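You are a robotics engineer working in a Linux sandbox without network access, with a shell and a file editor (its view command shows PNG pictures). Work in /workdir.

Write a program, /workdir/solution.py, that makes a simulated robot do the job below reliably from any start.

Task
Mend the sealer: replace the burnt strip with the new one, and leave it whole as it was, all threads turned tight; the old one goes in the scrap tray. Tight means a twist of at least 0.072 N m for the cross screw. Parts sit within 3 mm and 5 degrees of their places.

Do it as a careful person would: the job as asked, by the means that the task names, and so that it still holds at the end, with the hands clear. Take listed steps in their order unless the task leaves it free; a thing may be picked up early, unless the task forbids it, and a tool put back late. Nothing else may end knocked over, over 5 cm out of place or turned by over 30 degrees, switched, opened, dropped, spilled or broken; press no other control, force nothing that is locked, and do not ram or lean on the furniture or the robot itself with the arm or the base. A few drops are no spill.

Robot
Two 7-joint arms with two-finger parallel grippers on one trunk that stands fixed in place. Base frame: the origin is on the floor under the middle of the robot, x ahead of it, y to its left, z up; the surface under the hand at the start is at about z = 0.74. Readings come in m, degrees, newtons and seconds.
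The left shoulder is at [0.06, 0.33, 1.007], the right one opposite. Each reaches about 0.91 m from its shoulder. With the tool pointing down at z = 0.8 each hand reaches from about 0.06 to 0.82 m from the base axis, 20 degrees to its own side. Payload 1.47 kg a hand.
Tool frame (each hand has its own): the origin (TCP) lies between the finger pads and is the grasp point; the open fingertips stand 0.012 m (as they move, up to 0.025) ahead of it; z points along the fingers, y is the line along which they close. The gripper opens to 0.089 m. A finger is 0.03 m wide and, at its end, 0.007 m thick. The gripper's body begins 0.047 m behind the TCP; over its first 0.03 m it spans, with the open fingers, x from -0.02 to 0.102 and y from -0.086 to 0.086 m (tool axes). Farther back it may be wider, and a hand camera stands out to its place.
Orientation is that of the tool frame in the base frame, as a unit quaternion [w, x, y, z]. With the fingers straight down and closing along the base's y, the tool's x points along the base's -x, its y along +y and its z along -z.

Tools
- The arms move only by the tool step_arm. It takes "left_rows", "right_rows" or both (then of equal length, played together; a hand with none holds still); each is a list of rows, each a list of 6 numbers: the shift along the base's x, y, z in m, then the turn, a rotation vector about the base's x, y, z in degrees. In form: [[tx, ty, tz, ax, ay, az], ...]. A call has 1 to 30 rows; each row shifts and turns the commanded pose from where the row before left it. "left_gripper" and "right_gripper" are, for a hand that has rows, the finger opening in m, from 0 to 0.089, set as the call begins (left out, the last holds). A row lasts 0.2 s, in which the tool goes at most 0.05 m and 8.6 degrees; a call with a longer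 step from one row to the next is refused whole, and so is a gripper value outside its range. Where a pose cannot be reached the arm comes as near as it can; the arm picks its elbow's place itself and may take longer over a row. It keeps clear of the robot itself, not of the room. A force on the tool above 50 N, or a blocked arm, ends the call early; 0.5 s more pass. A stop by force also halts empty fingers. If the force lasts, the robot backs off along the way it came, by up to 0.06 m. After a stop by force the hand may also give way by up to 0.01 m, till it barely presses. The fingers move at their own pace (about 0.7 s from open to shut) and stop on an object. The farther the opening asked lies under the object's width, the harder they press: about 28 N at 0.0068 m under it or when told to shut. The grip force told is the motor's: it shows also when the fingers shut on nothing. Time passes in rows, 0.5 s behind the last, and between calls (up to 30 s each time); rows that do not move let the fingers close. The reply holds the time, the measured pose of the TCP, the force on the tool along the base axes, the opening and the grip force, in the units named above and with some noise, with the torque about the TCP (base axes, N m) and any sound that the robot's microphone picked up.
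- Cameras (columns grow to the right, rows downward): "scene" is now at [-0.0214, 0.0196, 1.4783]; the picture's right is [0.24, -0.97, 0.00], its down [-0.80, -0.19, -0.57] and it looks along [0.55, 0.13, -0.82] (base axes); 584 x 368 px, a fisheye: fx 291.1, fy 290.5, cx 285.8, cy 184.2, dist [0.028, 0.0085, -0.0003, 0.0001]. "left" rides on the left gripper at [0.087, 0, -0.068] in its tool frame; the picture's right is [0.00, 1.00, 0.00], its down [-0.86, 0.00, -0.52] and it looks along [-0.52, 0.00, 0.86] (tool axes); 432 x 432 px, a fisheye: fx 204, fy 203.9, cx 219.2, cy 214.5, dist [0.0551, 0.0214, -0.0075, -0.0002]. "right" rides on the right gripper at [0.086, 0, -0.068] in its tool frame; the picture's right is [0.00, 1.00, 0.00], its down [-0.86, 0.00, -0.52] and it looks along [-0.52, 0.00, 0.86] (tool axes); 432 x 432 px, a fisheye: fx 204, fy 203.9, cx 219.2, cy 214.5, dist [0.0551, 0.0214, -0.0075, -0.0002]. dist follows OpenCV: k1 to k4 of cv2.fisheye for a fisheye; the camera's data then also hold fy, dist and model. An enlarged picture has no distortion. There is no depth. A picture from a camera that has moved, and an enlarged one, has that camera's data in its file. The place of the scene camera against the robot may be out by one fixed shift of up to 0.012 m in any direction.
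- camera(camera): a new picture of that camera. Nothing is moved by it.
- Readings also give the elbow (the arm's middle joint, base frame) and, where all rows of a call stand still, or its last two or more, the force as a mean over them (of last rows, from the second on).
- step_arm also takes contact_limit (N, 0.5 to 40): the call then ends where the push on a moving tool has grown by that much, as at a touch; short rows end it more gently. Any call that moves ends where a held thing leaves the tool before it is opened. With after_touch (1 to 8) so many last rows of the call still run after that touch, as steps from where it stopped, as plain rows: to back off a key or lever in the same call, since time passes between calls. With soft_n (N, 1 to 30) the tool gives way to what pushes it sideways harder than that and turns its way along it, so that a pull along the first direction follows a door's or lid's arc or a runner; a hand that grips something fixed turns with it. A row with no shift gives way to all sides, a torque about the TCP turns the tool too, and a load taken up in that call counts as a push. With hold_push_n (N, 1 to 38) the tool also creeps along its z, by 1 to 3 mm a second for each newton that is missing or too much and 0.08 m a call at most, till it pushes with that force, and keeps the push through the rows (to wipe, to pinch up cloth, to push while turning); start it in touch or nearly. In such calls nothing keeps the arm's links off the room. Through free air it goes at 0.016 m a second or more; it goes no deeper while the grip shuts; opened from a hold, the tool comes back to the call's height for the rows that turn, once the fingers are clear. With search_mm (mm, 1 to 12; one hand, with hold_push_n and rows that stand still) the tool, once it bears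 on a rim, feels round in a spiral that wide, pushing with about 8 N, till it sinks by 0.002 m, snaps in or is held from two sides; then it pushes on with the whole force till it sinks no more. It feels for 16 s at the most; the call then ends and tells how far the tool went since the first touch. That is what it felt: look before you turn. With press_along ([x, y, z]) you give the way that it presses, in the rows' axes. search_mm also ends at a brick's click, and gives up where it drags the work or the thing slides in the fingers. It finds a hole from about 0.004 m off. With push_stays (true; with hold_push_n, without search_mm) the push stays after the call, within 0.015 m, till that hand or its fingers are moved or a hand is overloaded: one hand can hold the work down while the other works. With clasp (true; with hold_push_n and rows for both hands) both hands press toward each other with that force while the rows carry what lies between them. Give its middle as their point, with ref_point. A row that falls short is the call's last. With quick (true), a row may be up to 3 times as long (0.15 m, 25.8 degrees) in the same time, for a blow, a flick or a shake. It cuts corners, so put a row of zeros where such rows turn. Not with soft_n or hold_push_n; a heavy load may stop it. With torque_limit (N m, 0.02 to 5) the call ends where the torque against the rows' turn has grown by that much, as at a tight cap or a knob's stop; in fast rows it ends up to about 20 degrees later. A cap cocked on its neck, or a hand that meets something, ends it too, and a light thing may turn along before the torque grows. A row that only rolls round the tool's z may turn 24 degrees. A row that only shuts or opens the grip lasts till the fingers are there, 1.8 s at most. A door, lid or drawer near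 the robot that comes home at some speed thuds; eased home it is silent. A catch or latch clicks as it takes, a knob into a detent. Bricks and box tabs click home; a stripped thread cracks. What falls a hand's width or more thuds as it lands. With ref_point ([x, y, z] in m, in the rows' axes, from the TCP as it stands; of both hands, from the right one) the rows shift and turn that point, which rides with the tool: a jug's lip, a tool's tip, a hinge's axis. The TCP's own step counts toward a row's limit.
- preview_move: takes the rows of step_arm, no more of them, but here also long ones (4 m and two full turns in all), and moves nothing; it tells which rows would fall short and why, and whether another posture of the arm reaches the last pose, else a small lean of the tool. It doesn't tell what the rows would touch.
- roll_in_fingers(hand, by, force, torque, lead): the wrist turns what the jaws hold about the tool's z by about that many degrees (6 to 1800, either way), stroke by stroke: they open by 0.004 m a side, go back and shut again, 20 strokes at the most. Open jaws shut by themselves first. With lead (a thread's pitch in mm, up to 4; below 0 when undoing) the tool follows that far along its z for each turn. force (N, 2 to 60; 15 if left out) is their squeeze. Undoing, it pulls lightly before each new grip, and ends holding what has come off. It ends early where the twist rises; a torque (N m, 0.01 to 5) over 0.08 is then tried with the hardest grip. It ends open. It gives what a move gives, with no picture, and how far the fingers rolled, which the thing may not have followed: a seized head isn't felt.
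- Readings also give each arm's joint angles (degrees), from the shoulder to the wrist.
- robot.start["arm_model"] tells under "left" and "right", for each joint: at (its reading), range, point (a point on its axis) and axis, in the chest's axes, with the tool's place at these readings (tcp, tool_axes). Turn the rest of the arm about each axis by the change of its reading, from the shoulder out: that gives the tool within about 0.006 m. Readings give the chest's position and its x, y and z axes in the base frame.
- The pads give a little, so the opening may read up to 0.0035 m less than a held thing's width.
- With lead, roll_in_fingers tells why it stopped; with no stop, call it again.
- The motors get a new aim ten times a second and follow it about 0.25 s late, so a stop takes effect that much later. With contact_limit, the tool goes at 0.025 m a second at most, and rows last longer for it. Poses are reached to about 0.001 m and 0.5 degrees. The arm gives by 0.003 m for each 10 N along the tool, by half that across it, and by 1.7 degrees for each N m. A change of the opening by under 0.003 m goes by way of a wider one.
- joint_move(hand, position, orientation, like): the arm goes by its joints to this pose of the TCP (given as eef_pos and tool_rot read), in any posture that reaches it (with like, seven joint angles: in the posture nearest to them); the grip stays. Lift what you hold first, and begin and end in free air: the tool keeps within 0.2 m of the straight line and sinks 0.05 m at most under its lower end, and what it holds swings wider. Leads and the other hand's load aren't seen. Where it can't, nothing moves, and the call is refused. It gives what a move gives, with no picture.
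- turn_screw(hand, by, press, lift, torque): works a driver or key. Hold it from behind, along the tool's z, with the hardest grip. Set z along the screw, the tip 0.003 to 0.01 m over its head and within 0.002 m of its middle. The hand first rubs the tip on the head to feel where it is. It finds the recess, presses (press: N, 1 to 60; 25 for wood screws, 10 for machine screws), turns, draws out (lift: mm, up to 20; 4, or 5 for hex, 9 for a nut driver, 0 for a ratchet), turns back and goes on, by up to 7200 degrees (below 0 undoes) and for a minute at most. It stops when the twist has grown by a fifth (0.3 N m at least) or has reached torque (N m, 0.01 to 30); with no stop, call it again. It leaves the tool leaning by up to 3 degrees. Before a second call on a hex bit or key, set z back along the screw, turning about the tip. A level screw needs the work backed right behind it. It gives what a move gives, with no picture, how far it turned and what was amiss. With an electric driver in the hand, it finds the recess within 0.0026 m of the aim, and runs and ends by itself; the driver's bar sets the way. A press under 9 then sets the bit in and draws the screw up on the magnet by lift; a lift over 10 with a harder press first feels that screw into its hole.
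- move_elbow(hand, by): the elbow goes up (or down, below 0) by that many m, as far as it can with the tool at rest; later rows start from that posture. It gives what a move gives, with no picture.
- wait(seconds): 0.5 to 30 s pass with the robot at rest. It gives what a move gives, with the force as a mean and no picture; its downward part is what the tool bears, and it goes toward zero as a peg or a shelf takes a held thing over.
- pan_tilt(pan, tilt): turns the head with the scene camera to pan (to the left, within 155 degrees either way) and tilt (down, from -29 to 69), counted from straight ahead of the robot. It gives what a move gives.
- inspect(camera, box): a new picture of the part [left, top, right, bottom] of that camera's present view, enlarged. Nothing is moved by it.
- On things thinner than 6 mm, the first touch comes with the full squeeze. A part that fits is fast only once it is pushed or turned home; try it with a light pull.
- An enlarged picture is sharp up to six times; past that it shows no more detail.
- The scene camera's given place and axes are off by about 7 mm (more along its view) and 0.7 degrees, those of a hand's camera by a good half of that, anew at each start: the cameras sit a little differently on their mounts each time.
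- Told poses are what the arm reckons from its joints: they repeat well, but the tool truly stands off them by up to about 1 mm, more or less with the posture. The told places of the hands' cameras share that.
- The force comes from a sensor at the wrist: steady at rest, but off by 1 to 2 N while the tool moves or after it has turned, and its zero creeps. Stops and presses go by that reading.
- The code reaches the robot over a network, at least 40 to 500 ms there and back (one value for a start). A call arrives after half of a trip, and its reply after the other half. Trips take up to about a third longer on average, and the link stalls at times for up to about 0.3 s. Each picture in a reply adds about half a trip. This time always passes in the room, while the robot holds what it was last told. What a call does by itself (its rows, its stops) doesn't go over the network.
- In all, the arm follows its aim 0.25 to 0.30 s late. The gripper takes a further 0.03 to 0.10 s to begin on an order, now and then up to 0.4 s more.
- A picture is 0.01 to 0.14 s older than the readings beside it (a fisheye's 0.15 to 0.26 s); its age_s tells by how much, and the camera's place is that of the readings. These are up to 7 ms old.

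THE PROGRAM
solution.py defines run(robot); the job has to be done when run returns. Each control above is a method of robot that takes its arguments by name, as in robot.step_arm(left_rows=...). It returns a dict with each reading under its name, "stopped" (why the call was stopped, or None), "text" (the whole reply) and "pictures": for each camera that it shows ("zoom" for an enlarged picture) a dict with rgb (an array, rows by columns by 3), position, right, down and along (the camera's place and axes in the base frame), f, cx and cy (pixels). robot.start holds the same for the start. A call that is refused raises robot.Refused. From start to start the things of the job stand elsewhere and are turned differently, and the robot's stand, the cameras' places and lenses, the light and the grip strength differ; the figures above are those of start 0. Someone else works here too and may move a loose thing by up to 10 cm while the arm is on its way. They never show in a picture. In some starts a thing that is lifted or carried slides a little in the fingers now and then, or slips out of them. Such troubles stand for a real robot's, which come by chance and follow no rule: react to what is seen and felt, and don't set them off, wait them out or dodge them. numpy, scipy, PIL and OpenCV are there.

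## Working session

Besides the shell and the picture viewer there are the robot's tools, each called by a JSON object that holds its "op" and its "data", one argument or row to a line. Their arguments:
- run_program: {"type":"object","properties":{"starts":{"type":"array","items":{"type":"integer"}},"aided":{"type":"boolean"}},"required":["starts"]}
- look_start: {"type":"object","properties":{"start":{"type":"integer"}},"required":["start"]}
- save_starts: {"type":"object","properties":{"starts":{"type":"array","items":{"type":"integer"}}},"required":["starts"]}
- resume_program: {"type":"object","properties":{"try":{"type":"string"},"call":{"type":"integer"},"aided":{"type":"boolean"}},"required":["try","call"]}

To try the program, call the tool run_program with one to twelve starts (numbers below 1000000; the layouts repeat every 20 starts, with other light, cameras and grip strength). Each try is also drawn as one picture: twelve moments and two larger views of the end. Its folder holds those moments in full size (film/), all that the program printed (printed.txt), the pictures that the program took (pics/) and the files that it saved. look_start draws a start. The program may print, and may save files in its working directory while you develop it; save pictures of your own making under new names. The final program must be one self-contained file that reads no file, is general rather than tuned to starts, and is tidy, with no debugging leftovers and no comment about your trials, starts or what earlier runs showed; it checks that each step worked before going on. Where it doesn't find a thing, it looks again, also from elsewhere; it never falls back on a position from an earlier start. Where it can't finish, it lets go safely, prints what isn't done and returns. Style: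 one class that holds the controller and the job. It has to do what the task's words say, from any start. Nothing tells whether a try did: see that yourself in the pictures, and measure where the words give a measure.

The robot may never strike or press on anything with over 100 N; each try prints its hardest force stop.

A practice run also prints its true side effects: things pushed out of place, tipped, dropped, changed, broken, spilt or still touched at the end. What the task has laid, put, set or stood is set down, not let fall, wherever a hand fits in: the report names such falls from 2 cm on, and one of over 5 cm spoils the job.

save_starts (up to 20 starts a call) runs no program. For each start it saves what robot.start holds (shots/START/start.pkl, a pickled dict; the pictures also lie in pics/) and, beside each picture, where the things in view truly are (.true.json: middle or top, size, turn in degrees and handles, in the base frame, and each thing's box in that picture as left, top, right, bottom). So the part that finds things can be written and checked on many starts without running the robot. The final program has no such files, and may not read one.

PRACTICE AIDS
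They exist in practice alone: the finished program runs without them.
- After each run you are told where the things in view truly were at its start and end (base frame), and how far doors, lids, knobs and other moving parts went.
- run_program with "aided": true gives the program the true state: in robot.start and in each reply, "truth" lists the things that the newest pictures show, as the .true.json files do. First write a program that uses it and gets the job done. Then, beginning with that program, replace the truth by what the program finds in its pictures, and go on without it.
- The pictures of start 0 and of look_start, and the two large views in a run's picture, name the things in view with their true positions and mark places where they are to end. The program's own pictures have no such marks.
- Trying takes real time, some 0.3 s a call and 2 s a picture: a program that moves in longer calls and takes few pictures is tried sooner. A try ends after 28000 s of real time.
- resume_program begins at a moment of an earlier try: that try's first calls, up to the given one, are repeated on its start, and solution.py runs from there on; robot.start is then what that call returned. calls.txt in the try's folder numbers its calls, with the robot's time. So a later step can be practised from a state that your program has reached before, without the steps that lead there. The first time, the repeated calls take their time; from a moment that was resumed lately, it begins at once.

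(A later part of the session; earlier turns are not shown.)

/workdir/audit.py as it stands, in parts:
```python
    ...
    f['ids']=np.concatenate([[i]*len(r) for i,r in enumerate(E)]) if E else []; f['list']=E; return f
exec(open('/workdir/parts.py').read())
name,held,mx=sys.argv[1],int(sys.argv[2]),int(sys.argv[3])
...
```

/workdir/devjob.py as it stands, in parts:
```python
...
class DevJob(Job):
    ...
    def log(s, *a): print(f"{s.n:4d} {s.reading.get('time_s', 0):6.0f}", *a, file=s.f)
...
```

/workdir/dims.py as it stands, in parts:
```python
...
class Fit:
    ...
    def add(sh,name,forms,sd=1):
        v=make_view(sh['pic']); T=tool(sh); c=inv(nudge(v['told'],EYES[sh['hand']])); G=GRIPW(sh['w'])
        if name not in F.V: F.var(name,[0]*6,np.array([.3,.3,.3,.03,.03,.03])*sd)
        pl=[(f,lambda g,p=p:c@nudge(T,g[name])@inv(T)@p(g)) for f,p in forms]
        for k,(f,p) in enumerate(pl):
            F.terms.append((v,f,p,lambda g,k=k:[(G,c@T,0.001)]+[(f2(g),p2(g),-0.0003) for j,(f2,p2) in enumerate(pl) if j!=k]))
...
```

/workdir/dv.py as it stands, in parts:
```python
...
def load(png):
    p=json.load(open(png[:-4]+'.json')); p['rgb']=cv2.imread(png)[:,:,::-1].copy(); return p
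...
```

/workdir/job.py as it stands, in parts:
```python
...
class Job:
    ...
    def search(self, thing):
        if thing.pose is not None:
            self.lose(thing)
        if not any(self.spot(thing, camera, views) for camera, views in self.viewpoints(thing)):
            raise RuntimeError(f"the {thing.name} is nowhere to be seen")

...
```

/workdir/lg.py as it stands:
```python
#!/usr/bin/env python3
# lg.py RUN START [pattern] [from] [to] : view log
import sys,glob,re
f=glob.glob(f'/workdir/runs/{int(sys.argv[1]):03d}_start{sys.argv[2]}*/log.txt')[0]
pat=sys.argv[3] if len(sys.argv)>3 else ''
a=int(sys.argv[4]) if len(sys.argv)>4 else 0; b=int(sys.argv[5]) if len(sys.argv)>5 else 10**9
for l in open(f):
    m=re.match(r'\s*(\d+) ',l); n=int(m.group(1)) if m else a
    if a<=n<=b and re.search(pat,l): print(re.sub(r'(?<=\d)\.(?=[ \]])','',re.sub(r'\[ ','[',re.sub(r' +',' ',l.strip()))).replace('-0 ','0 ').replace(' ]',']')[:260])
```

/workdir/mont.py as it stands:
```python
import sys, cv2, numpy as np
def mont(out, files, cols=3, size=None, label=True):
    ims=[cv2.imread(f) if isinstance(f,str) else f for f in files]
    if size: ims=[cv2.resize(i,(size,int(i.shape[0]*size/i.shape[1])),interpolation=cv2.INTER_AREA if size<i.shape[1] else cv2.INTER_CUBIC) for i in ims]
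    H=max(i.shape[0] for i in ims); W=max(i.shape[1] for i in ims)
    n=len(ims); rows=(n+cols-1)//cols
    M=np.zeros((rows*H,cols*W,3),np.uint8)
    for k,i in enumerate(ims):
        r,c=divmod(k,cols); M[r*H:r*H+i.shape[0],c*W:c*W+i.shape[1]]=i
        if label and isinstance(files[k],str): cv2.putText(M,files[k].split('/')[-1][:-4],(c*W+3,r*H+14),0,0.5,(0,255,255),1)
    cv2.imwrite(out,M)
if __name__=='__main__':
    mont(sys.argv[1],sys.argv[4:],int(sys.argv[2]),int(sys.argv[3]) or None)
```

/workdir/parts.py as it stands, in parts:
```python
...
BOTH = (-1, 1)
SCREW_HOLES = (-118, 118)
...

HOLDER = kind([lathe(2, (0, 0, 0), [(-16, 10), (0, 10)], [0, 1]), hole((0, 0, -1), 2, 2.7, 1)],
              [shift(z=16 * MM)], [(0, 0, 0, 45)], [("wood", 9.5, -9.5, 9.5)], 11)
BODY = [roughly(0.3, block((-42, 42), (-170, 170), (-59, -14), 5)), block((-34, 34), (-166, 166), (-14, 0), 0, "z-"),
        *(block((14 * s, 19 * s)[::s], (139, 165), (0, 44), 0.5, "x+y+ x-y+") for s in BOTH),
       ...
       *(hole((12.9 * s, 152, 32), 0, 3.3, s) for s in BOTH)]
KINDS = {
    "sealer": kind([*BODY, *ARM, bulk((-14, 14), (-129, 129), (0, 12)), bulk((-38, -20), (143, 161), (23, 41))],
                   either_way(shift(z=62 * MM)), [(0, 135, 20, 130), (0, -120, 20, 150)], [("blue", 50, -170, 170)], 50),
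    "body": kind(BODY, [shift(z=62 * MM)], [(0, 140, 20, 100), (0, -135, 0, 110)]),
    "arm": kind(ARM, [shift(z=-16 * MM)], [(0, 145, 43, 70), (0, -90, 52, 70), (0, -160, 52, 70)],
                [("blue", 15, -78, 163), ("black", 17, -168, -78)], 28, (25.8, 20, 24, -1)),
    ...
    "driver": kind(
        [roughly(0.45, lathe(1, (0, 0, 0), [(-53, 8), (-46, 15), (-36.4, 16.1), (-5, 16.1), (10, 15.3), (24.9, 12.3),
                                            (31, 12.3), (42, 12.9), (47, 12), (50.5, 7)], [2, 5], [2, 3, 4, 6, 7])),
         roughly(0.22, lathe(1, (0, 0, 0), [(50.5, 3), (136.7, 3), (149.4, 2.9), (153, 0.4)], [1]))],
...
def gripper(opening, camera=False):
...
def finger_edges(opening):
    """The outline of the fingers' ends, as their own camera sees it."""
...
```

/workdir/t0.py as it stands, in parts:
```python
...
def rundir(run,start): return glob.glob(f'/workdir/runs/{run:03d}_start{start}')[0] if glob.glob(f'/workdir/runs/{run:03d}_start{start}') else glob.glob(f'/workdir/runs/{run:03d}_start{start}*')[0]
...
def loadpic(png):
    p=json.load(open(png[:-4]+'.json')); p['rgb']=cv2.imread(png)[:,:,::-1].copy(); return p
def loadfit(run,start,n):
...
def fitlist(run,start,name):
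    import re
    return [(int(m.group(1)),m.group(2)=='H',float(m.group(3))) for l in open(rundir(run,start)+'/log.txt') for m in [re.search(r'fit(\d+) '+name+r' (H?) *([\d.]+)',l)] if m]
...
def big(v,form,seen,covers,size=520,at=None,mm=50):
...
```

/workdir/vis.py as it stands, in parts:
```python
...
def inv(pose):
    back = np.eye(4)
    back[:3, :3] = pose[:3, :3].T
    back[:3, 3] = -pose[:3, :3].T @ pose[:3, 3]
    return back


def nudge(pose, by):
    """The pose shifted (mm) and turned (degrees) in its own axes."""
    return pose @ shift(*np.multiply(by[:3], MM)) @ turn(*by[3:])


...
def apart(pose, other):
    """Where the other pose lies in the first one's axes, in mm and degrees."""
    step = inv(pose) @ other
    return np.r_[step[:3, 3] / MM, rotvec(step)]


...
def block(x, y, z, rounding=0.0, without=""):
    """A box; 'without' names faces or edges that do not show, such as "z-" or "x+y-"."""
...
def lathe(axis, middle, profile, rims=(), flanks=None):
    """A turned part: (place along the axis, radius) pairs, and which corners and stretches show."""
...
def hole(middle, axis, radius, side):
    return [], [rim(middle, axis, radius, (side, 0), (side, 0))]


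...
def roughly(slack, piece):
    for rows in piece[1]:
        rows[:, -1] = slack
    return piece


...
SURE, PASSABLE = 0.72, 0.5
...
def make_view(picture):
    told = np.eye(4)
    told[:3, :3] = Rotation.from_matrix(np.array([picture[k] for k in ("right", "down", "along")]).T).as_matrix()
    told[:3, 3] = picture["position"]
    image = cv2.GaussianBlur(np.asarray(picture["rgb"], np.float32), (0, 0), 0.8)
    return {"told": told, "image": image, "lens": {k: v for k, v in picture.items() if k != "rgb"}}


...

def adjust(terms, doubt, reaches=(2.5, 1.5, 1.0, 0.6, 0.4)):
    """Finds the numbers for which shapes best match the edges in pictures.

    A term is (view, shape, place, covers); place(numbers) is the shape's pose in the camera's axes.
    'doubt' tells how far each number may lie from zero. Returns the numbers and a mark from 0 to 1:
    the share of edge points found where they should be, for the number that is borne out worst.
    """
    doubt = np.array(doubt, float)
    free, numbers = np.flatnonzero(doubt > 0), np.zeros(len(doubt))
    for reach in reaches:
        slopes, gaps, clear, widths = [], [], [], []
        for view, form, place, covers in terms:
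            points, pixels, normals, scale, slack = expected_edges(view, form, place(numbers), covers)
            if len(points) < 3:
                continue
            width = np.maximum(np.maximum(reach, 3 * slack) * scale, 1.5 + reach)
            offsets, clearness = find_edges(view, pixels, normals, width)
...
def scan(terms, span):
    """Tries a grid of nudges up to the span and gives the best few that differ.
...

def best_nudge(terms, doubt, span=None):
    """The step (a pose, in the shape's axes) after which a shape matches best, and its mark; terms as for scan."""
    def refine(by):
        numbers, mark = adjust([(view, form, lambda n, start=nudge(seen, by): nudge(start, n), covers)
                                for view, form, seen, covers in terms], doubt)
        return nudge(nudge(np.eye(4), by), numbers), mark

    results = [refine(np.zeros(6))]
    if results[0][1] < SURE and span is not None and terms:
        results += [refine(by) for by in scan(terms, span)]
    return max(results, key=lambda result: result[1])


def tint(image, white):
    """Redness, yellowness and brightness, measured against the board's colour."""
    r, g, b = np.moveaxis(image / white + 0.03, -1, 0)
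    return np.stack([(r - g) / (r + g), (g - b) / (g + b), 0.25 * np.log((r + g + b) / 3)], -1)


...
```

View /tmp/o.png

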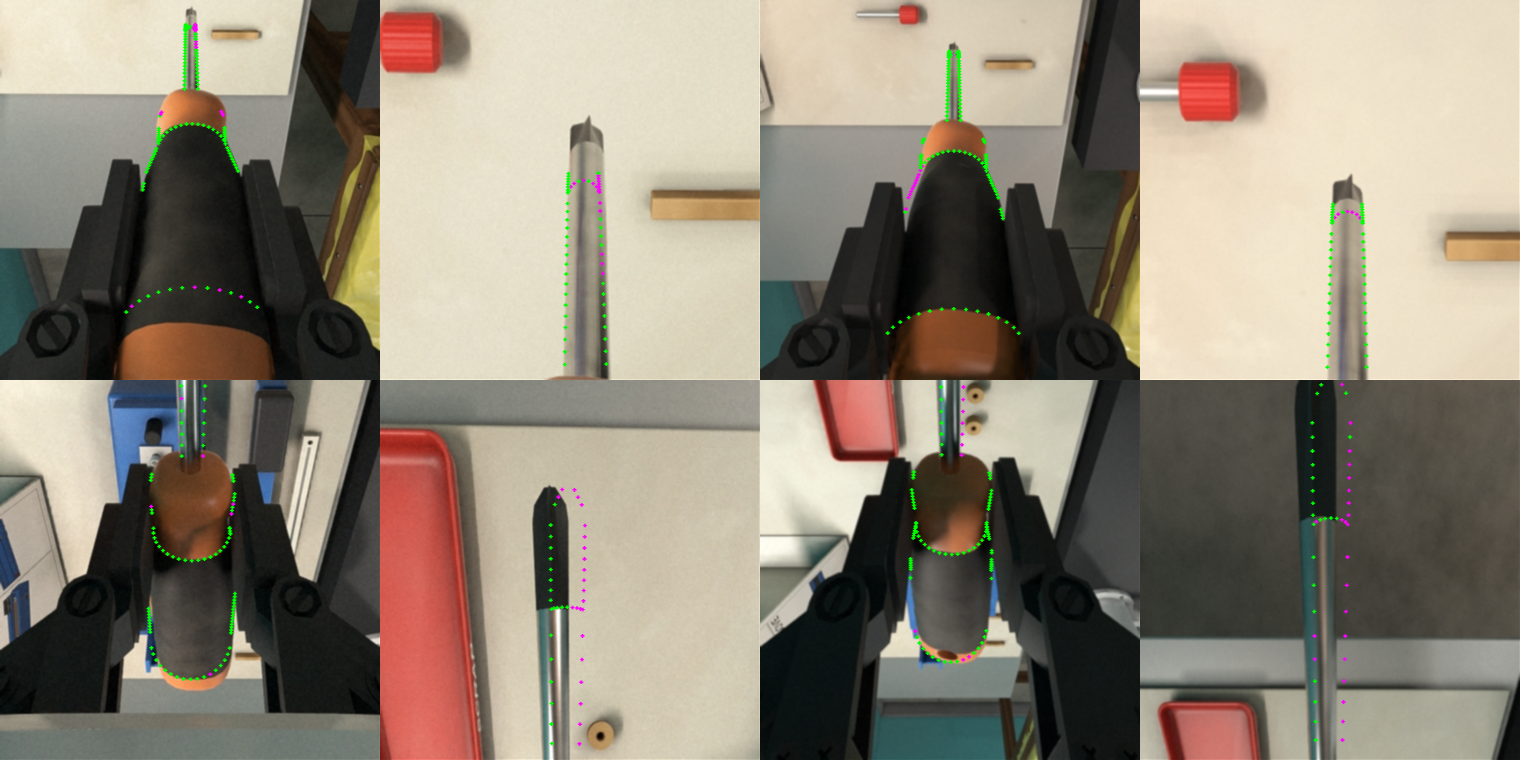

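```bash
cd /workdir && ./lg.py 029 107 . 163 205 | cut -c1-120 | head -40; python3 - <<'E'
import json,glob
out=set()
for s in range(20):
    f=glob.glob(f'/workdir/shots/{s}/**/*scene*.true.json',recursive=True)[0]
    t=json.load(open(f)); t=t if isinstance(t,list) else t.get('things',t)
    for x in (t if isinstance(t,list) else t.values()):
        if 'cover' in str(x.get('name','')): out.add((s,tuple(x['middle'][:2])))
print(sorted(out))
E
cat dims.py | head -50 | cut -c1-220
```

```text
163 216 fit39 new strip 0.91 moved [-0.11 -0.98 -0.06 0 0 0.05] at [-154.77 -0.21 -60.88 0.02 -0.08 -0.04]
163 216 STEP 4 undo the right screw real 358
164 220 step_ l 8 [247.3 128.4 1050.3] [0 -0.1 89.8] F [0.3, 0.1, -0.2] w 25.9
165 223 step_ l 13 [329.5 499.9 1049.7] [0.1 0 89.8] F [0.2, 0.0, 0.1] w 25.9 [68, -81, -44, 125, -52, 119, -63]
166 227 step_ r 15 [312 -70.2 1050.5] [-0.3 -0.1 -90] F [0.0, -0.2, 0.5] w 88.7 [82, -26, -29, 125, -13, 79, -32]
167 229 step_ r 6 [312.1 -70.8 940.8] [-0.3 -0.1 -90] F [0.0, 0.2, 0.1] w 88.7
168 230 step_ r 1 [312 -70.7 941.2] [-0.1 0 -90] F [-0.1, 0.0, 0.4] w 88.7
170 231 step_ r 1 [312 -70.7 941.2] [-0.1 0 -90] F [-0.2, -0.2, 0.0] w 50.0
172 234 step_ r 10 [401.8 189.2 941.3] [-0.3 -0.1 -90] F [-0.2, -0.6, 0.7] w 50.0 [77, 34, -29, 78, 17, 72, -43]
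175 234 fit40 body 0.24 moved [-1.75 -7.55 -1.05 0 0 -0.08] at [400.57 121.68 812.55 0 0 -0.16]
175 234 cal 0.49 [-2.41 -2.16 11.7 -0.32 0.51 -0.23] [401.52 120.45 813.27 0 0 0.29]
176 239 step_ r 9 [401.2 -79.1 940.8] [-0.1 0.1 -89.9] F [0.0, 0.1, 0.5] w 50.0
178 239 cal 0.38 [-2.62 -2.33 11.82 -0.43 0.61 -0.25] [401.56 121.17 814.77 0 0 0.36]
179 244 step_ r 13 [402.1 -18.5 942.7] [0 0.1 0.1] F [0.2, -0.1, -0.2] w 50.0 [79, 0, -37, 121, 0, 59, -138]
181 244 cal 0.39 [-2.99 -2.25 11.81 -0.38 0.8 -0.28] [401.98 120.76 814.64 0 0 0.49]
182 251 step_ r 26 [383.4 -18.6 942.6] [0.2 0.2 -179.4] F [0.3, 0.0, 0.2] w 50.0 [71, -3, -26, 124, -1, 58, 44]
184 251 cal 0.39 [-3.14 -2.35 11.8 -0.41 0.89 -0.24] [401.69 121.14 815.59 0 0 0.5]
184 251 TROUBLE the right camera's views of the sealer disagree
185 256 step_ r 13 [313.5 -78.5 943.8] [0.1 0 -89.8] F [-0.1, -0.2, 0.5] w 50.0 [77, -24, -30, 141, -13, 60, -34]
186 257 step_ r 1 [313.2 -78.6 944.1] [0.1 0 -89.8] F [0.0, -0.1, 0.4] w 88.7
188 258 step_ r 1 [313.2 -78.6 944.1] [0.1 0 -89.8] F [0.3, -0.2, 0.2] w 50.0
190 262 step_ r 10 [401.1 181.7 943.3] [-0.1 -0.1 -89.4] F [0.1, 0.0, 0.7] w 50.0 [76, 32, -27, 80, 15, 71, -43]
193 262 fit41 body 0.49 moved [-3.25 7.62 0.96 0 0 0.21] at [398.37 128.73 816.55 0 0 0.71]
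193 262 cal 0.62 [-1.05 -0.85 10.97 0.5 -0.16 -0.15] [398.07 130.15 815.13 0 0 0.71]
194 267 step_ r 9 [400.3 -70.2 944.2] [0.1 0 -89.5] F [-0.1, -0.1, 0.1] w 50.0
196 267 cal 0.63 [-1.1 -0.72 10.91 0.58 -0.15 -0.19] [398.3 130.53 814.65 0 0 0.72]
197 271 step_ r 13 [400.7 -8.3 944.2] [0 -0.1 0.5] F [0.1, -0.4, -0.2] w 50.0 [78, 1, -35, 120, 1, 59, -138]
198 272 step_ r 1 [400.6 -8.5 942.9] [0.1 0 0.9] F [0.1, -0.5, -0.1] w 50.0
200 272 cal 0.57 [-1.36 -0.31 10.74 0.84 -0.02 -0.23] [398.97 130.38 813.77 0 0 0.74]
201 279 step_ r 26 [382.5 -9 942.9] [0 0 -179.4] F [0.3, -0.3, 0.1] w 50.0 [72, -1, -27, 122, -1, 59, 45]
202 280 step_ r 1 [381.5 -8.9 941.8] [0 0 -179.2] F [0.6, -0.1, 0.4] w 50.0
204 280 cal 0.65 [-2.51 -0.57 11.01 0.66 0.56 -0.26] [400.72 130.59 814.4 0 0 0.32]
204 280 CAL right [-2.51 -0.57 11.01 0.66 0.56 -0.26] [400.72 130.59 814.4 0 0 0.32]
205 285 step_ r 13 [262.3 -191.2 941.8] [-2.7 -3.3 -90.8] F [0.1, 0.0, 0.2] w 50.0 [72, -51, -29, 156, -26, 76, -29]
# dev: fit model dimensions + poses to pictures
from dv import *
from mont import mont
class Fit:
    """vars: name -> (value array, doubt array). terms: (view, formfn(V), seenfn(V), coversfn(V))"""
    def __init__(s): s.V={}; s.D={}; s.V0={}; s.terms=[]
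    def var(s,name,val,doubt):
        s.V[name]=np.atleast_1d(np.array(val,float)).copy(); s.V0[name]=s.V[name].copy(); s.D[name]=np.broadcast_to(np.array(doubt,float),s.V[name].shape).copy()
    def dims(s,doubt=2,**kw):
        for k,v in kw.items():
            if isinstance(v,tuple): s.var(k,v[0]+1.37e-3,v[1])
            else: s.var(k,v+1.37e-3,doubt)
    class G:
        def __init__(g,V): g.V=V; g.used=set()
        def __getattr__(g,k):
            g.used.add(k); v=g.V[k]; return v[0] if len(v)==1 else v
        def __getitem__(g,k): return g.__getattr__(k)
    def pts(s,form,seen,rows): return apply(seen,contour(form['edges'][rows],inv(seen)[:3,3])[0])
    def run(s,reaches=(3,2,1.5,1,0.7,0.5,0.4),quiet=False):
        idx={}; n=0
        for k in s.V:
            for j in range(len(s.V[k])):
                if s.D[k][j]>0: idx[k,j]=n; n+=1
        d=np.array([s.D[k][j] for k,j in idx])
        for reach in reaches:
            J=[];g=[];c=[];w=[]; s.sh=[]
            for view,ff,sf,cf in s.terms:
                G1=s.G(s.V); form=ff(G1); G2=s.G(s.V); seen=sf(G2)
                p,px,nr,sc,rows=expected_edges(view,form,seen,cf(s.G(s.V)) if cf else [])
                if len(p)<3: s.sh.append(0); continue
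                width=np.maximum(reach*sc,1.5+reach); off,cl=find_edges(view,px,nr,width); noise=np.hypot(0.4,0.12*sc)
                Jt=np.zeros((len(p),n),np.float32)
                for k in G1.used|G2.used:
                    for j in range(len(s.V[k])):
                        if (k,j) not in idx: continue
                        e=1e-4; s.V[k][j]+=e; f2=ff(s.G(s.V)) if k in G1.used else form
                        if len(f2['edges'])==len(form['edges']):
                            Jt[:,idx[k,j]]=np.clip(((project(view,s.pts(f2,sf(s.G(s.V)),rows))-px)*nr).sum(1)/e/noise,-1e3,1e3)
                        s.V[k][j]-=e
                J.append(Jt); g.append(off/noise); c.append(cl); w.append(width/noise); s.sh.append(np.mean((cl>0.3)&(np.abs(off/noise)<2)))
            J,g,c,w=map(np.concatenate,(J,g,c,w)); x=np.array([s.V[k][j]-s.V0[k][j] for k,j in idx]); st=np.zeros(n)
            for _ in range(6):
                W=0.2*c/(1+((g-J@st)/(0.4*w))**2)**2; N=J.T@(J*W[:,None])+np.diag(d**-2.)
                st=np.linalg.solve(N,J.T@(W*g)-x/d**2)
            for (k,j),i in idx.items(): s.V[k][j]+=st[i]
        sd=np.sqrt(np.diag(np.linalg.inv(N))); s.sd={kj:sd[i] for kj,i in idx.items()}
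        if not quiet: s.report()
    def report(s,skip='_'):
        print(' '.join(f"{k}={v[0]:.2f}({s.sd.get((k,0),0):.2f})" for k,v in s.V.items() if len(v)==1 and s.D[k][0]>0))
        for k,v in s.V.items():Traceback (most recent call last):
  File "<stdin>", line 7, in <module>
KeyError: 'middle'
```

```bash
cd /workdir && cp parts.py parts_v1.py && cp vis.py vis_v1.py && cp job.py job_v1.py && python3 - <<'E'
import json,glob
f=sorted(glob.glob('/workdir/shots/0/**/*.true.json',recursive=True))[0]; print(f, open(f).read()[:300].replace('\n',''))
s=open('/workdir/parts.py').read()
old=s[s.index('BODY = ['):s.index('KINDS = {')]
new='''BODY = [roughly(0.4, block((-42, 42), (-170, 170), (-59, -14), 5)),
        roughly(0.2, block((-34, 34), (-166, 166), (-14, 0), 0, "z-")),
        *(roughly(0.18, block((14 * s, 19 * s)[::s], (139, 165), (0, 44), 0.5, "z- x+y+ x-y+")) for s in BOTH),
        roughly(0.18, block((-19, 19), (163.4, 168.8), (0, 36.4), 0.5, "z- x+y- x-y-")),
        block((-14, 14), (141.2, 163.4), (0, 20.1), 0.5, "x- x+ y+"),
        *(hole((19 * s, 152, 32), 0, 3.6, s) for s in BOTH), *(hole((0, y, 0), 2, 2.6, 1) for y in SCREW_HOLES),
        *(lathe(2, (0, 92 * s, 0), [(0, 1.9), (5, 1.9), (7.1, 1)], [2], [0]) for s in BOTH),
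        roughly(0.18, lathe(2, (0, -150, 0), [(0, 7), (20, 7)], [1]))]
ARM = [roughly(0.18, block((-13, 13), (141, 164.5), (20.5, 43), 0.4, "y-")),
       roughly(0.2, block((-12.9, 12.9), (-169.4, 141), (19.5, 44), 2.6, "y+")),
       roughly(0.35, block((-17, 17), (-166.5, -77.7), (44, 58.5), 5.5)),
       *(hole((13 * s, 152, 32), 0, 3.3, s) for s in BOTH)]
'''
s=s.replace(old,new); open('/workdir/parts.py','w').write(s)
E
S=29:100,101,102,103,107,110,113,115; (BELOW=.85 python3 audit.py arm 2 45 $S > /tmp/a1.txt &  BELOW=.8 python3 audit.py driver 0 40 $S > /tmp/a2.txt; wait); cat /tmp/a1.txt /tmp/a2.txt; (BELOW=.8 python3 audit.py driver 1 40 $S > /tmp/a1.txt &  (for k in pin "new strip" "right screw" "left screw" tray; do BELOW=.75 python3 audit.py "$k" 2 25 $S; done) > /tmp/a2.txt; wait); cat /tmp/a1.txt /tmp/a2.txt
```

```text
/workdir/shots/0/pics/000_left.true.json {"time_s": 0.0, "things": [{"name": "new strip", "centre": [0.272, 0.3, 0.764], "size": [0.2, 0.016, 0.008], "yaw": -90.0, "tilt": 0, "foot_top_z": [0.76, 0.768], "box": [210, 113, 305, 126]}, {"name": "strip cover", "centre": [0.402, 0.03, 0.82], "size": [0.258, 0.028, 0.012], "yaw": -90.0, "tilt":
arm 45 marks q10,50 [0.2  0.7  0.94]
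  3 -12.6 143..163 42.6              r0.4 n  670 found 0.70 clear 0.98 shift [-0.11  0.   -0.1 ]
 17 -10..10 -161.0 53.0              r5.5 n  238 found 0.79 clear 0.80 shift [-0.    0.04 -0.01]
driver 40 marks q10,50 [0.47 0.67 0.82]
  0 -16..16 -36.4 -16..16            r0.0 n 1222 found 0.77 clear 0.98 shift [0.07 0.34 0.13]
  2 0.0 -34..-7 0.0                  r16.1 n  808 found 0.94 clear 0.98 shift [ 0.05 -0.    0.38]
  3 0.0 -34..-7 0.0                  r16.1 n  815 found 0.96 clear 0.98 shift [ 0.24 -0.   -0.42]
  5 0.0 -4..9 0.0                    r16.0 n  682 found 0.99 clear 1.00 shift [ 0.28  0.01 -0.31]
  8 0.0 32..41 0.0                   r12.4 n  483 found 0.92 clear 0.99 shift [-0.46 -0.03  0.07]
  9 0.0 32..41 0.0                   r12.4 n  490 found 0.81 clear 0.99 shift [ 0.34 -0.02  0.23]
 10 0.0 43..46 0.0                   r12.7 n  207 found 0.96 clear 0.99 shift [-0.29  0.06 -0.34]
 11 0.0 43..46 0.0                   r12.7 n  210 found 0.73 clear 0.99 shift [ 0.57  0.08 -0.29]
 13 0.0 54..133 0.0                  r3.0 n 1233 found 0.80 clear 0.98 shift [-0.02 -0.    0.06]
 14 0.0 54..133 0.0                  r3.0 n 1232 found 0.77 clear 1.00 shift [-0.41  0.    0.28]
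 18 0.0 150..152 0.0                 r2.3 n  169 found 0.70 clear 1.00 shift [0.3  0.21 0.14]
driver 40 marks q10,50 [0.68 0.74 0.81]
  3 0.0 -34..-7 0.0                  r16.1 n  191 found 0.82 clear 0.95 shift [ 0.4 -0.  -0.3]
  7 0.0 11..23 0.0                   r15.0 n  714 found 0.94 clear 1.00 shift [0.26 0.02 0.2 ]
  8 0.0 32..41 0.0                   r12.4 n  558 found 0.66 clear 0.99 shift [-0.15  0.   -0.11]
  9 0.0 32..41 0.0                   r12.4 n  558 found 0.76 clear 0.97 shift [0.06 0.   0.09]
 10 0.0 43..46 0.0                   r12.7 n  241 found 0.93 clear 1.00 shift [0.03 0.09 0.26]
 15 0.0 138..148 0.0                 r3.0 n  935 found 0.78 clear 0.89 shift [ 0.03 -0.   -0.21]
 16 0.0 138..148 0.0                 r3.0 n  935 found 0.57 clear 0.89 shift [-0.05 -0.    0.16]
pin 25 marks q10,50 [0.52 0.77 0.91]
new strip 25 marks q10,50 [0.39 0.51 0.83]
  7 7.7 -94..94 7.7                  r0.3 n 1161 found 0.80 clear 0.98 shift [ 0.01  0.   -0.28]
 10 7.7 -99.7 2..6                   r0.3 n   28 found 0.46 clear 0.86 shift [ 0.33  0.13 -0.  ]
 11 7.7 99.7 2..6                    r0.3 n   28 found 0.50 clear 0.96 shift [ 0.01 -0.17 -0.  ]
 12 -3..3 -95..-89 8.0               r0.0 n  810 found 0.66 clear 0.99 shift [-0.05 -0.09  0.02]
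 15 -1..1 86.3 8.0                   r0.0 n  120 found 0.42 clear 1.00 shift [-0.   -0.25  0.43]
right screw 25 marks q10,50 [0.57 0.65 0.86]
  1 -4..4 -4..4 0.0                  r0.0 n  864 found 0.74 clear 0.99 shift [-0.07  0.03 -0.07]
  2 -4..4 -4..4 2.9                  r0.0 n 1851 found 0.70 clear 1.00 shift [ 0.03 -0.    0.06]
  3 -4..4 -4..4 4.0                  r0.0 n 1449 found 0.74 clear 1.00 shift [-0.01 -0.05 -0.01]
  6 0.0 0.0 1..2                     r4.5 n  207 found 0.71 clear 1.00 shift [ 0.03  0.1  -0.  ]
left screw 11 marks q10,50 [0.76 0.77 0.8 ]
  1 -4..4 -4..4 0.0                  r0.0 n  396 found 0.65 clear 1.00 shift [-0.22 -0.07 -0.02]
  2 -4..4 -4..4 2.9                  r0.0 n  891 found 0.75 clear 1.00 shift [ 0.02  0.02 -0.  ]
  6 0.0 0.0 1..2                     r4.5 n   99 found 0.63 clear 0.99 shift [ 0.82  0.06 -0.  ]
tray 8 marks q10,50 [0.76 0.86 0.92]
  3 -27..27 125.0 0.0                r0.0 n  152 found 0.91 clear 0.99 shift [-0.   -0.04  0.31]
```

```bash
cd /workdir && python3 - <<'E'
import json,glob
print(sorted({tuple(x['centre'][:2]) for s in range(20) for x in json.load(open(f'/workdir/shots/{s}/pics/000_scene.true.json'))['things'] if 'cover' in x['name']}))
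exec(open('/workdir/t0.py').read())
low=[]
for s in (100,101,102,103,107,110,113,115):
    L=fitlist(29,s,'new strip'); print(s,[(n,m) for n,h,m in L])
    low+=[(m,s,n) for n,h,m in L[1:] if .3<m<.7]
ims=[]
for m,s,n in sorted(low)[:4]:
    d=loadfit(29,s,n); print(m,s,n,len(d['views']))
    ims+=[big(v,KINDS[d['name']].form,inv(v['pose'])@d['result'],c,380) for v,c in zip(d['views'],d['covers'])]
ims=(ims+[ims[0]*0]*8)[:8]
cv2.imwrite('/tmp/o.png',np.vstack([np.hstack(ims[:4]),np.hstack(ims[4:])]))
E
```

```text
[(0.402, -0.02), (0.402, 0.03), (0.402, 0.08), (0.402, 0.13), (0.452, 0.03), (0.452, 0.08), (0.502, -0.02)]
100 [(6, 0.53), (7, 0.54), (8, 0.52), (9, 0.31), (10, 0.51), (11, 0.31), (12, 0.29), (13, 0.21), (14, 0.16), (15, 0.13), (16, 0.29), (17, 0.2), (32, 0.9), (33, 0.83), (34, 0.88), (35, 0.56), (36, 0.55), (37, 0.29), (38, 0.19), (39, 0.27), (40, 0.27), (41, 0.36), (42, 0.27), (43, 0.29), (44, 0.42), (45, 0.63), (46, 0.07), (47, 0.06), (48, 0.16), (49, 0.16), (50, 0.87), (51, 0.86), (52, 0.8), (53, 0.73), (54, 0.95), (55, 0.9)]
101 [(8, 0.58), (9, 0.6), (10, 0.38), (11, 0.22), (12, 0.26), (13, 0.28), (14, 0.15), (15, 0.13), (16, 0.1), (17, 0.1), (18, 0.29), (19, 0.36), (49, 0.85), (50, 0.88), (51, 0.45), (52, 0.47), (53, 0.64), (54, 0.16), (55, 0.12), (56, 0.03), (57, 0.05), (58, 0.84), (59, 0.87), (60, 0.52), (61, 0.84), (62, 0.88), (63, 0.8)]
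102 [(10, 0.5), (11, 0.56), (12, 0.23), (13, 0.29), (14, 0.4), (15, 0.26), (16, 0.28), (17, 0.33), (18, 0.08), (19, 0.09), (20, 0.55), (21, 0.35), (36, 0.91), (37, 0.78), (38, 0.53), (39, 0.89), (40, 0.94), (41, 0.93)]
103 [(12, 0.5), (13, 0.58), (14, 0.55), (15, 0.59), (16, 0.29), (17, 0.23), (18, 0.27), (19, 0.2), (20, 0.34), (21, 0.33), (22, 0.52), (23, 0.32), (38, 0.94), (39, 0.85), (40, 0.84), (41, 0.81), (42, 0.89), (43, 0.55)]
107 [(8, 0.61), (9, 0.62), (10, 0.3), (11, 0.26), (12, 0.14), (13, 0.17), (14, 0.23), (15, 0.2), (16, 0.34), (17, 0.18), (18, 0.45), (19, 0.34), (34, 0.9), (35, 0.89), (36, 0.93), (37, 0.87), (38, 0.92), (39, 0.91)]
110 [(10, 0.54), (11, 0.53), (12, 0.58), (13, 0.34), (14, 0.34), (15, 0.35), (16, 0.57), (17, 0.37), (18, 0.34), (19, 0.37), (20, 0.3), (21, 0.28)]
113 [(8, 0.45), (9, 0.54), (10, 0.29), (11, 0.36), (12, 0.47), (13, 0.41), (14, 0.23), (15, 0.3), (16, 0.34), (17, 0.34), (18, 0.37), (19, 0.28), (34, 0.94), (35, 0.82), (36, 0.85), (37, 0.51), (38, 0.59), (39, 0.31), (40, 0.26), (41, 0.29), (42, 0.26), (43, 0.36), (44, 0.24), (45, 0.92), (46, 0.89), (47, 0.91), (48, 0.8), (49, 0.94), (50, 0.88)]
115 [(10, 0.57), (11, 0.57), (12, 0.59), (13, 0.56), (14, 0.34), (15, 0.34), (16, 0.44), (17, 0.32), (18, 0.15), (19, 0.17), (20, 0.37), (21, 0.3), (36, 0.25), (37, 0.56), (38, 0.71), (39, 0.25), (40, 0.16), (41, 0.03), (42, 0.02), (43, 0.88), (44, 0.82), (45, 0.83), (46, 0.8), (47, 0.94), (48, 0.93)]
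0.31 100 9 1
0.31 100 11 1
0.31 113 39 1
0.32 103 23 1
```

View /tmp/o.png

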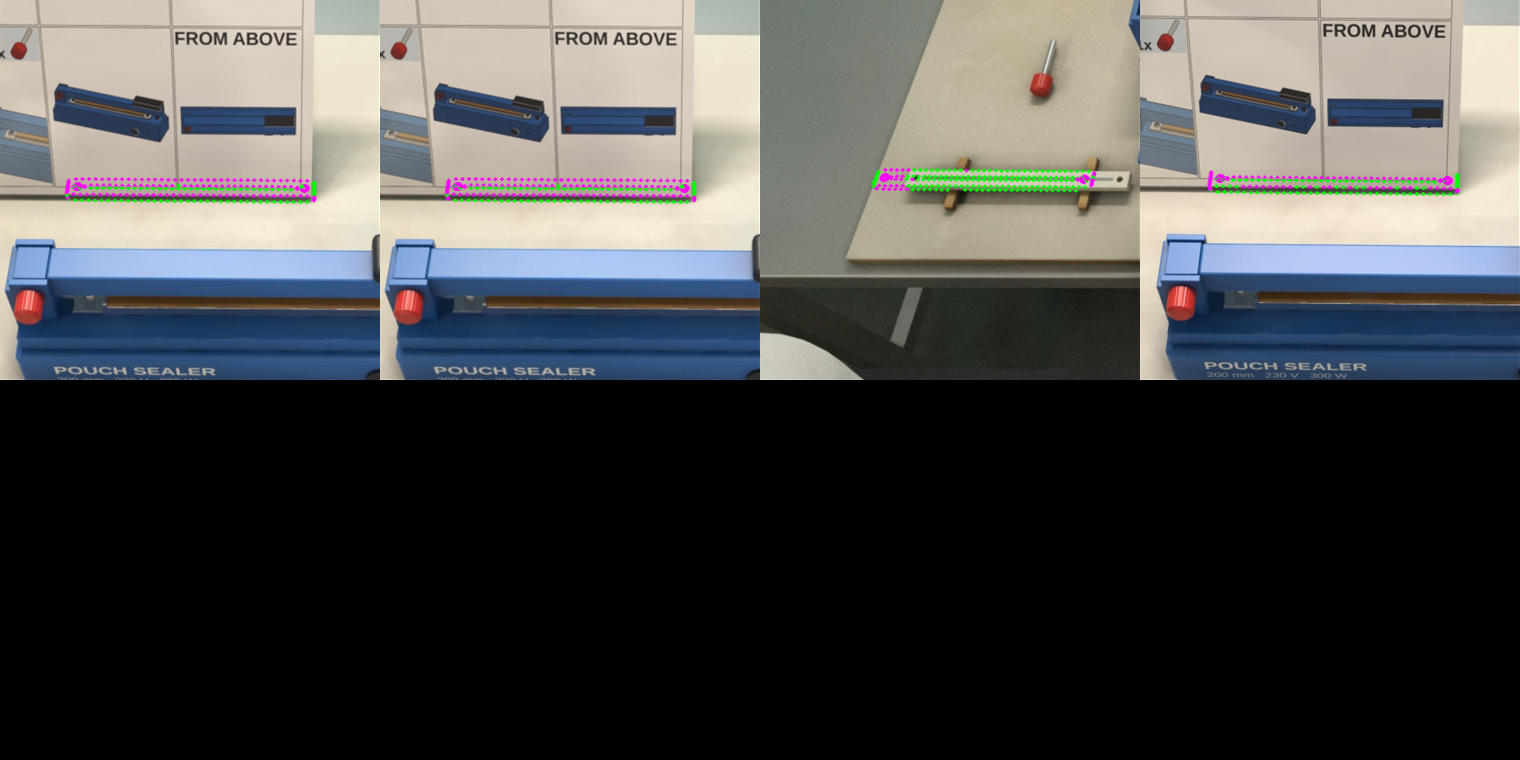

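```bash
cd /workdir && python3 - <<'E'
s=open('vis.py').read()
s=s.replace('''def adjust(terms, doubt, reaches=(2.5, 1.5, 1.0, 0.6, 0.4)):''','''def adjust(terms, doubt, reaches=(2.5, 1.5, 1.0, 0.6, 0.4), start=0):''')
s=s.replace('''free, numbers = np.flatnonzero(doubt > 0), np.zeros(len(doubt))''','''free, numbers = np.flatnonzero(doubt > 0), np.zeros(len(doubt)) + start''')
old=s[s.index('def best_nudge'):s.index('def tint')]
new='''def best_nudge(terms, doubt, span=None):
    """The step (a pose, in the shape's axes) after which a shape matches best, and its mark; terms as for scan."""
    def refine(step):
        numbers, mark = adjust([(view, form, partial(nudge, seen @ step), covers)
                                for view, form, seen, covers in terms], doubt)
        return nudge(step, numbers), mark

    best, middle = refine(np.eye(4)), np.eye(4)
    for share in (1, 0.5) if span is not None and terms else ():
        if best[1] >= SURE:
            break
        nudges = scan([(view, form, seen @ middle, covers) for view, form, seen, covers in terms], np.multiply(span, share))
        best = max(best, *(refine(nudge(middle, by)) for by in nudges), key=lambda result: result[1])
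        middle = best[0]
    return best


'''
s=s.replace(old,new); open('vis.py','w').write(s)
s=open('parts.py').read()
s=s.replace('''[roughly(0.45, lathe(1, (0, 0, 0), [(-53, 8)''','''[roughly(0.6, lathe(1, (0, 0, 0), [(-53, 8)''').replace('''(-5, 16.1), (10, 15.3), (24.9, 12.3),
                                            (31''','''(-5, 16.1), (10, 15.3), (24.9, 12.3),
                                           (31''')
s=s.replace('''hole((0, 0, -1), 2, 2.7, 1)]''','''hole((0, 0, 0), 2, 4, 1)]''')
open('parts.py','w').write(s)
E
cat head.py
cat > caltest.py <<'E'
import re
exec(open('/workdir/t0.py').read())
def calshots(run,start):
    """per calibration: hand, finger views, stations, body pose before"""
    R=rundir(run,start); L=open(R+'/log.txt').read().split('\n'); out=[]
    pics={int(os.path.basename(f)[:3]):f for f in glob.glob(R+'/pics/*.png') if not os.path.basename(f).startswith('000')}
    for i,l in enumerate(L):
        if re.search(r'step_ . 1 .* w (49|50)\.\d',l) and re.search(r'w 8[89]\.',L[i-1]):
            hand='left' if 'step_ l' in l else 'right'; n=int(l.split()[0]); w0=float(re.search(r' w ([\d.]+)',L[i-1]).group(1)); w1=float(re.search(r' w ([\d.]+)',l).group(1))
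            p0=loadpic(R+f'/pics/000_{hand}.png') if os.path.exists(R+f'/pics/000_{hand}.png') else None
            fit=int(re.search(r'fit(\d+) body','\n'.join(L[i:])).group(1)); d=pickle.load(open(f'{R}/fits/{fit}.pkl','rb'))
            mount=inv(d['tool'][hand])@d['views'][-1]['told']
            fv=[(make_view(loadpic(pics[n-1])),w0),(make_view(loadpic(pics[n+1])),w1)]
            st=[]; k=n+2
            while len(st)<4:
                while k not in pics: k+=1
                v=[]
                while k in pics: v.append(make_view(loadpic(pics[k]))); k+=1
                st.append(v)
            out.append((hand,mount,fv,st,d))
    return out
def calibrate(hand,mount,fv,stations,d,B):
    form=KINDS['body'].form
    fingers=2*[(v,finger_edges(w)) for v,w in fv]
    by,fm=best_nudge([(v,f,inv(mount),[]) for v,f in fingers],(4,4,6,0,0,0),(10,10,16,0,0,0))
    camera=apart(mount,inv(by)@mount)
    others=[(KINDS[k].form,p) for k,p in d['things'].items()]
    def covers(v):
        P=inv(nudge(v['told'],camera)); return [(gripper(50),P@v['told']@inv(mount),.0003)]+[(f,P@p,-.0003) for f,p in others]
    start=[*camera,0,0,0,0,0,0]; ms=[]
    for views in stations:
        by,m=best_nudge([(v,form,inv(nudge(v['told'],camera))@B,covers(v)) for v in views],(8,8,3,.5,.5,1),(25,25,0,0,0,0)); ms.append(m)
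        start+=list(apart(np.eye(4),by)[:3])
    def seen(n,view,k): return inv(nudge(view['told'],n[:6]))@nudge(B,n[6:12]+np.r_[n[12+3*k:15+3*k],0,0,0])
    terms=[(v,form,partial(seen,view=v,k=k),covers(v)) for k,vs in enumerate(stations) for v in vs]
    terms+=[(v,f,lambda n: inv(nudge(mount,n[:6])),[]) for v,f in fingers]
    doubt=[4,4,7,.5,.5,.5,15,15,1,0,0,1.5]+[.6]*12
    n,mark=adjust(terms,doubt,(3,3,2,2,1.5,1,.6,.4,.4),start)
    return n,mark,fm,ms,camera,nudge(B,n[6:12])
if __name__=='__main__':
    for s in map(int,sys.argv[2:]):
        for hand,mount,fv,st,d in calshots(int(sys.argv[1]),s):
            n,mark,fm,ms,cam,B=calibrate(hand,mount,fv,st,d,d['pose'])
            print(s,hand[0],f'{mark:.2f} fing {fm:.2f}',np.round(ms,2),'cam',n[:6],'f-only',cam[:3]-n[:3],'B',apart(np.eye(4),B)[[0,1,2,5]],'off',np.abs(n[12:]).max().round(1),flush=True)
E
time (python3 caltest.py 29 100 101 102 103 > /tmp/a1.txt & python3 caltest.py 29 107 110 113 115 > /tmp/a2.txt; wait); cat /tmp/a1.txt /tmp/a2.txt
```

```text
"""Mends the pouch sealer: swaps the burnt strip for the new one and puts the sealer together again.

Things are found by their colours and outlines, then measured by fitting models of their edges to
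enlarged pictures. Each is measured before it is gripped, in the fingers, and after it is let go.
"""
from functools import partial
from types import SimpleNamespace
Traceback (most recent call last):
  File "/workdir/caltest.py", line 42, in <module>
    for hand,mount,fv,st,d in calshots(int(sys.argv[1]),s):
                              ~~~~~~~~^^^^^^^^^^^^^^^^^^^^
  File "/workdir/caltest.py", line 13, in calshots
    fv=[(make_view(loadpic(pics[n-1])),w0),(make_view(loadpic(pics[n+1])),w1)]
                           ~~~~^^^^^
KeyError: 15
Traceback (most recent call last):
  File "/workdir/caltest.py", line 42, in <module>
    for hand,mount,fv,st,d in calshots(int(sys.argv[1]),s):
                              ~~~~~~~~^^^^^^^^^^^^^^^^^^^^
  File "/workdir/caltest.py", line 13, in calshots
    fv=[(make_view(loadpic(pics[n-1])),w0),(make_view(loadpic(pics[n+1])),w1)]
                           ~~~~^^^^^
KeyError: 15

real	0m0.489s
user	0m0.853s
sys	0m0.097s
```

```bash
cd /workdir && ls runs/029_start100/pics/*.png | head -24 | xargs -n1 basename | tr '\n' ' '; sed -n 10,24p runs/029_start100/calls.txt | tr '\n' ';'
```

```text
000_left.png 000_right.png 000_scene.png 002_scene.png 010_zoom.png 011_zoom.png 012_zoom.png 013_zoom.png 018_zoom.png 020_zoom.png 023_left.png 024_zoom.png 025_zoom.png 029_left.png 030_zoom.png 034_left.png 035_zoom.png 036_zoom.png 039_left.png 040_zoom.png 041_zoom.png 045_scene.png 046_zoom.png 047_zoom.png 10 14.0 s inspect;11 16.8 s inspect;12 20.4 s step_arm;13 22.4 s step_arm;14 23.3 s step_arm;15 23.5 s inspect;16 25.0 s step_arm;17 25.2 s inspect;18 28.1 s step_arm;19 28.3 s camera;20 28.6 s inspect;21 29.0 s inspect;22 31.2 s step_arm;23 33.9 s step_arm;24 34.1 s camera;
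```

```bash
cd /workdir && python3 - <<'E'
s=open('caltest.py').read()
s=s.replace('''pics={int(os.path.basename(f)[:3]):f for f in glob.glob(R+'/pics/*.png') if not os.path.basename(f).startswith('000')}''','''pics=callpics(run,start)''')
open('caltest.py','w').write(s)
open('t0.py','a').write('''
def callpics(run,start):
    R=rundir(run,start); fs=sorted((f for f in glob.glob(R+'/pics/*.png') if not os.path.basename(f).startswith('000')),key=lambda f:int(os.path.basename(f).split('_')[0]))
    cs=[int(l.split()[0]) for l in open(R+'/calls.txt') if l.split()[-1] in ('camera','inspect')]
    return dict(zip(cs[::-1],fs[::-1]))
''')
E
time (python3 caltest.py 29 100 101 102 103 > /tmp/a1.txt & python3 caltest.py 29 107 110 113 115 > /tmp/a2.txt; wait); cat /tmp/a1.txt /tmp/a2.txt
```

```text
100 l 0.46 fing 0.76 [0.26 0.39 0.57 0.79] cam [ 1.03 -0.38 -1.86  0.41 -0.31  0.01] f-only [-0.66 -0.74  0.26] B [403.06  30.7  813.7    0.  ] off 0.8
100 r 0.61 fing 0.82 [0.76 0.9  0.63 0.65] cam [-1.08 -1.09  2.98  0.25  0.25 -0.19] f-only [ 0.68 -0.42  0.24] B [401.4   30.01 813.93   0.14] off 0.8
101 l 0.51 fing 0.65 [0.49 0.58 0.62 0.78] cam [ 0.1  -0.42  5.26  0.18 -0.37  0.08] f-only [-0.8  -0.31  0.16] B [400.93  78.84 813.56  -0.98] off 1.8
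101 r 0.49 fing 0.70 [0.51 0.6  0.27 0.57] cam [ 2.73 -1.8   2.75  0.04  0.39  0.1 ] f-only [ 0.69 -0.08 -0.09] B [401.78  80.33 813.71   0.02] off 0.9
102 l 0.64 fing 0.77 [0.33 0.58 0.7  0.81] cam [-0.68 -3.58  4.38  0.   -0.08 -0.09] f-only [-0.07  0.02 -0.03] B [452.32  29.34 815.1    0.02] off 0.6
102 r 0.77 fing 0.59 [0.8  0.85 0.84 0.75] cam [-3.45  2.62  4.07 -0.    0.21 -0.31] f-only [0.56 0.43 0.32] B [450.55  30.84 814.05   0.33] off 0.7
103 l 0.69 fing 0.61 [0.22 0.77 0.7  0.8 ] cam [ 1.84 -1.98  1.06 -0.09  0.04 -0.51] f-only [0.32 0.9  0.47] B [401.31 -21.2  814.11  -0.11] off 0.9
103 r 0.75 fing 0.62 [0.78 0.97 0.7  0.61] cam [ -0.98  -2.88 -10.83   0.24   0.39  -0.43] f-only [ 1.18 -0.18  0.51] B [402.07 -19.1  814.44   0.21] off 0.6
107 l 0.65 fing 0.74 [0.22 0.58 0.78 0.77] cam [-2.52 -0.65 -9.41 -0.22 -0.52 -0.25] f-only [-0.96  0.36 -0.14] B [402.32 129.27 813.7   -0.08] off 0.7
107 r 0.75 fing 0.66 [0.66 0.74 0.87 0.65] cam [-2.45 -0.65 11.06  0.6   0.54 -0.22] f-only [ 1.21 -1.03  0.36] B [401.1  130.42 814.07   0.29] off 0.7
107 r 0.62 fing 0.66 [0.56 0.93 0.81 0.71] cam [-1.58 -0.37 10.77  0.8   0.09 -0.23] f-only [ 0.35 -1.32  0.64] B [399.77 130.63 813.51   0.55] off 1.3
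110 l 0.64 fing 0.81 [0.33 0.6  0.68 0.73] cam [ 1.08 -1.9   4.75  0.23 -0.34 -0.1 ] f-only [-0.56 -0.42 -0.05] B [402.07  28.96 813.97  -0.09] off 0.9
110 r 0.75 fing 0.65 [0.82 0.93 0.89 0.66] cam [ 1.43 -0.07  9.88 -0.14  0.16  0.28] f-only [ 0.03  0.28 -0.45] B [402.1  31.4 814.   -0.2] off 0.7
113 l 0.47 fing 0.64 [0.47 0.53 0.52 0.57] cam [ 6.1   1.98 -5.05  0.32  0.23  0.37] f-only [ 0.24 -1.04  0.36] B [450.3   78.74 812.93  -0.49] off 0.7
113 r 0.79 fing 0.65 [0.53 0.67 0.9  0.64] cam [ 1.29  3.28  2.66  0.08 -0.25  0.  ] f-only [-0.53 -0.14  0.03] B [451.9   80.79 813.65   0.19] off 0.5
115 l 0.57 fing 0.51 [0.31 0.4  0.71 0.68] cam [-0.87  2.05 -6.53 -0.39  0.05 -0.11] f-only [ 0.19  0.84 -0.27] B [502.52 -19.55 814.31   0.04] off 0.8
115 r 0.65 fing 0.70 [0.77 0.9  0.86 0.65] cam [ 1.43  3.65 -0.88  0.03  0.34 -0.14] f-only [ 0.85 -0.17 -0.06] B [502.98 -20.99 812.79  -0.06] off 1.1
real	0m55.142s
user	1m42.384s
sys	0m1.716s
```

```bash
cd /workdir && python3 - <<'E'
__name__='x'
exec(open('caltest.py').read())
ims=[]
hand,mount,fv,st,d=calshots(29,100)[0]
n,mark,fm,ms,cam,B=calibrate(hand,mount,fv,st,d,d['pose'])
for k,vs in enumerate(st):
    for v in vs[1:]:
        P=inv(nudge(v['told'],n[:6])); cov=[(gripper(50),P@v['told']@inv(mount),.0003)]+[(KINDS[a].form,P@B@inv(d['pose'])@p,-.0003) for a,p in d['things'].items()]
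        ims.append(big(v,KINDS['body'].form,P@nudge(B,np.r_[n[12+3*k:15+3*k],0,0,0]),cov,400))
ims=(ims+[ims[0]*0]*8)[:8]
cv2.imwrite('/tmp/o.png',np.vstack([np.hstack(ims[:4]),np.hstack(ims[4:])]))
E
```

```text
(no output)
```

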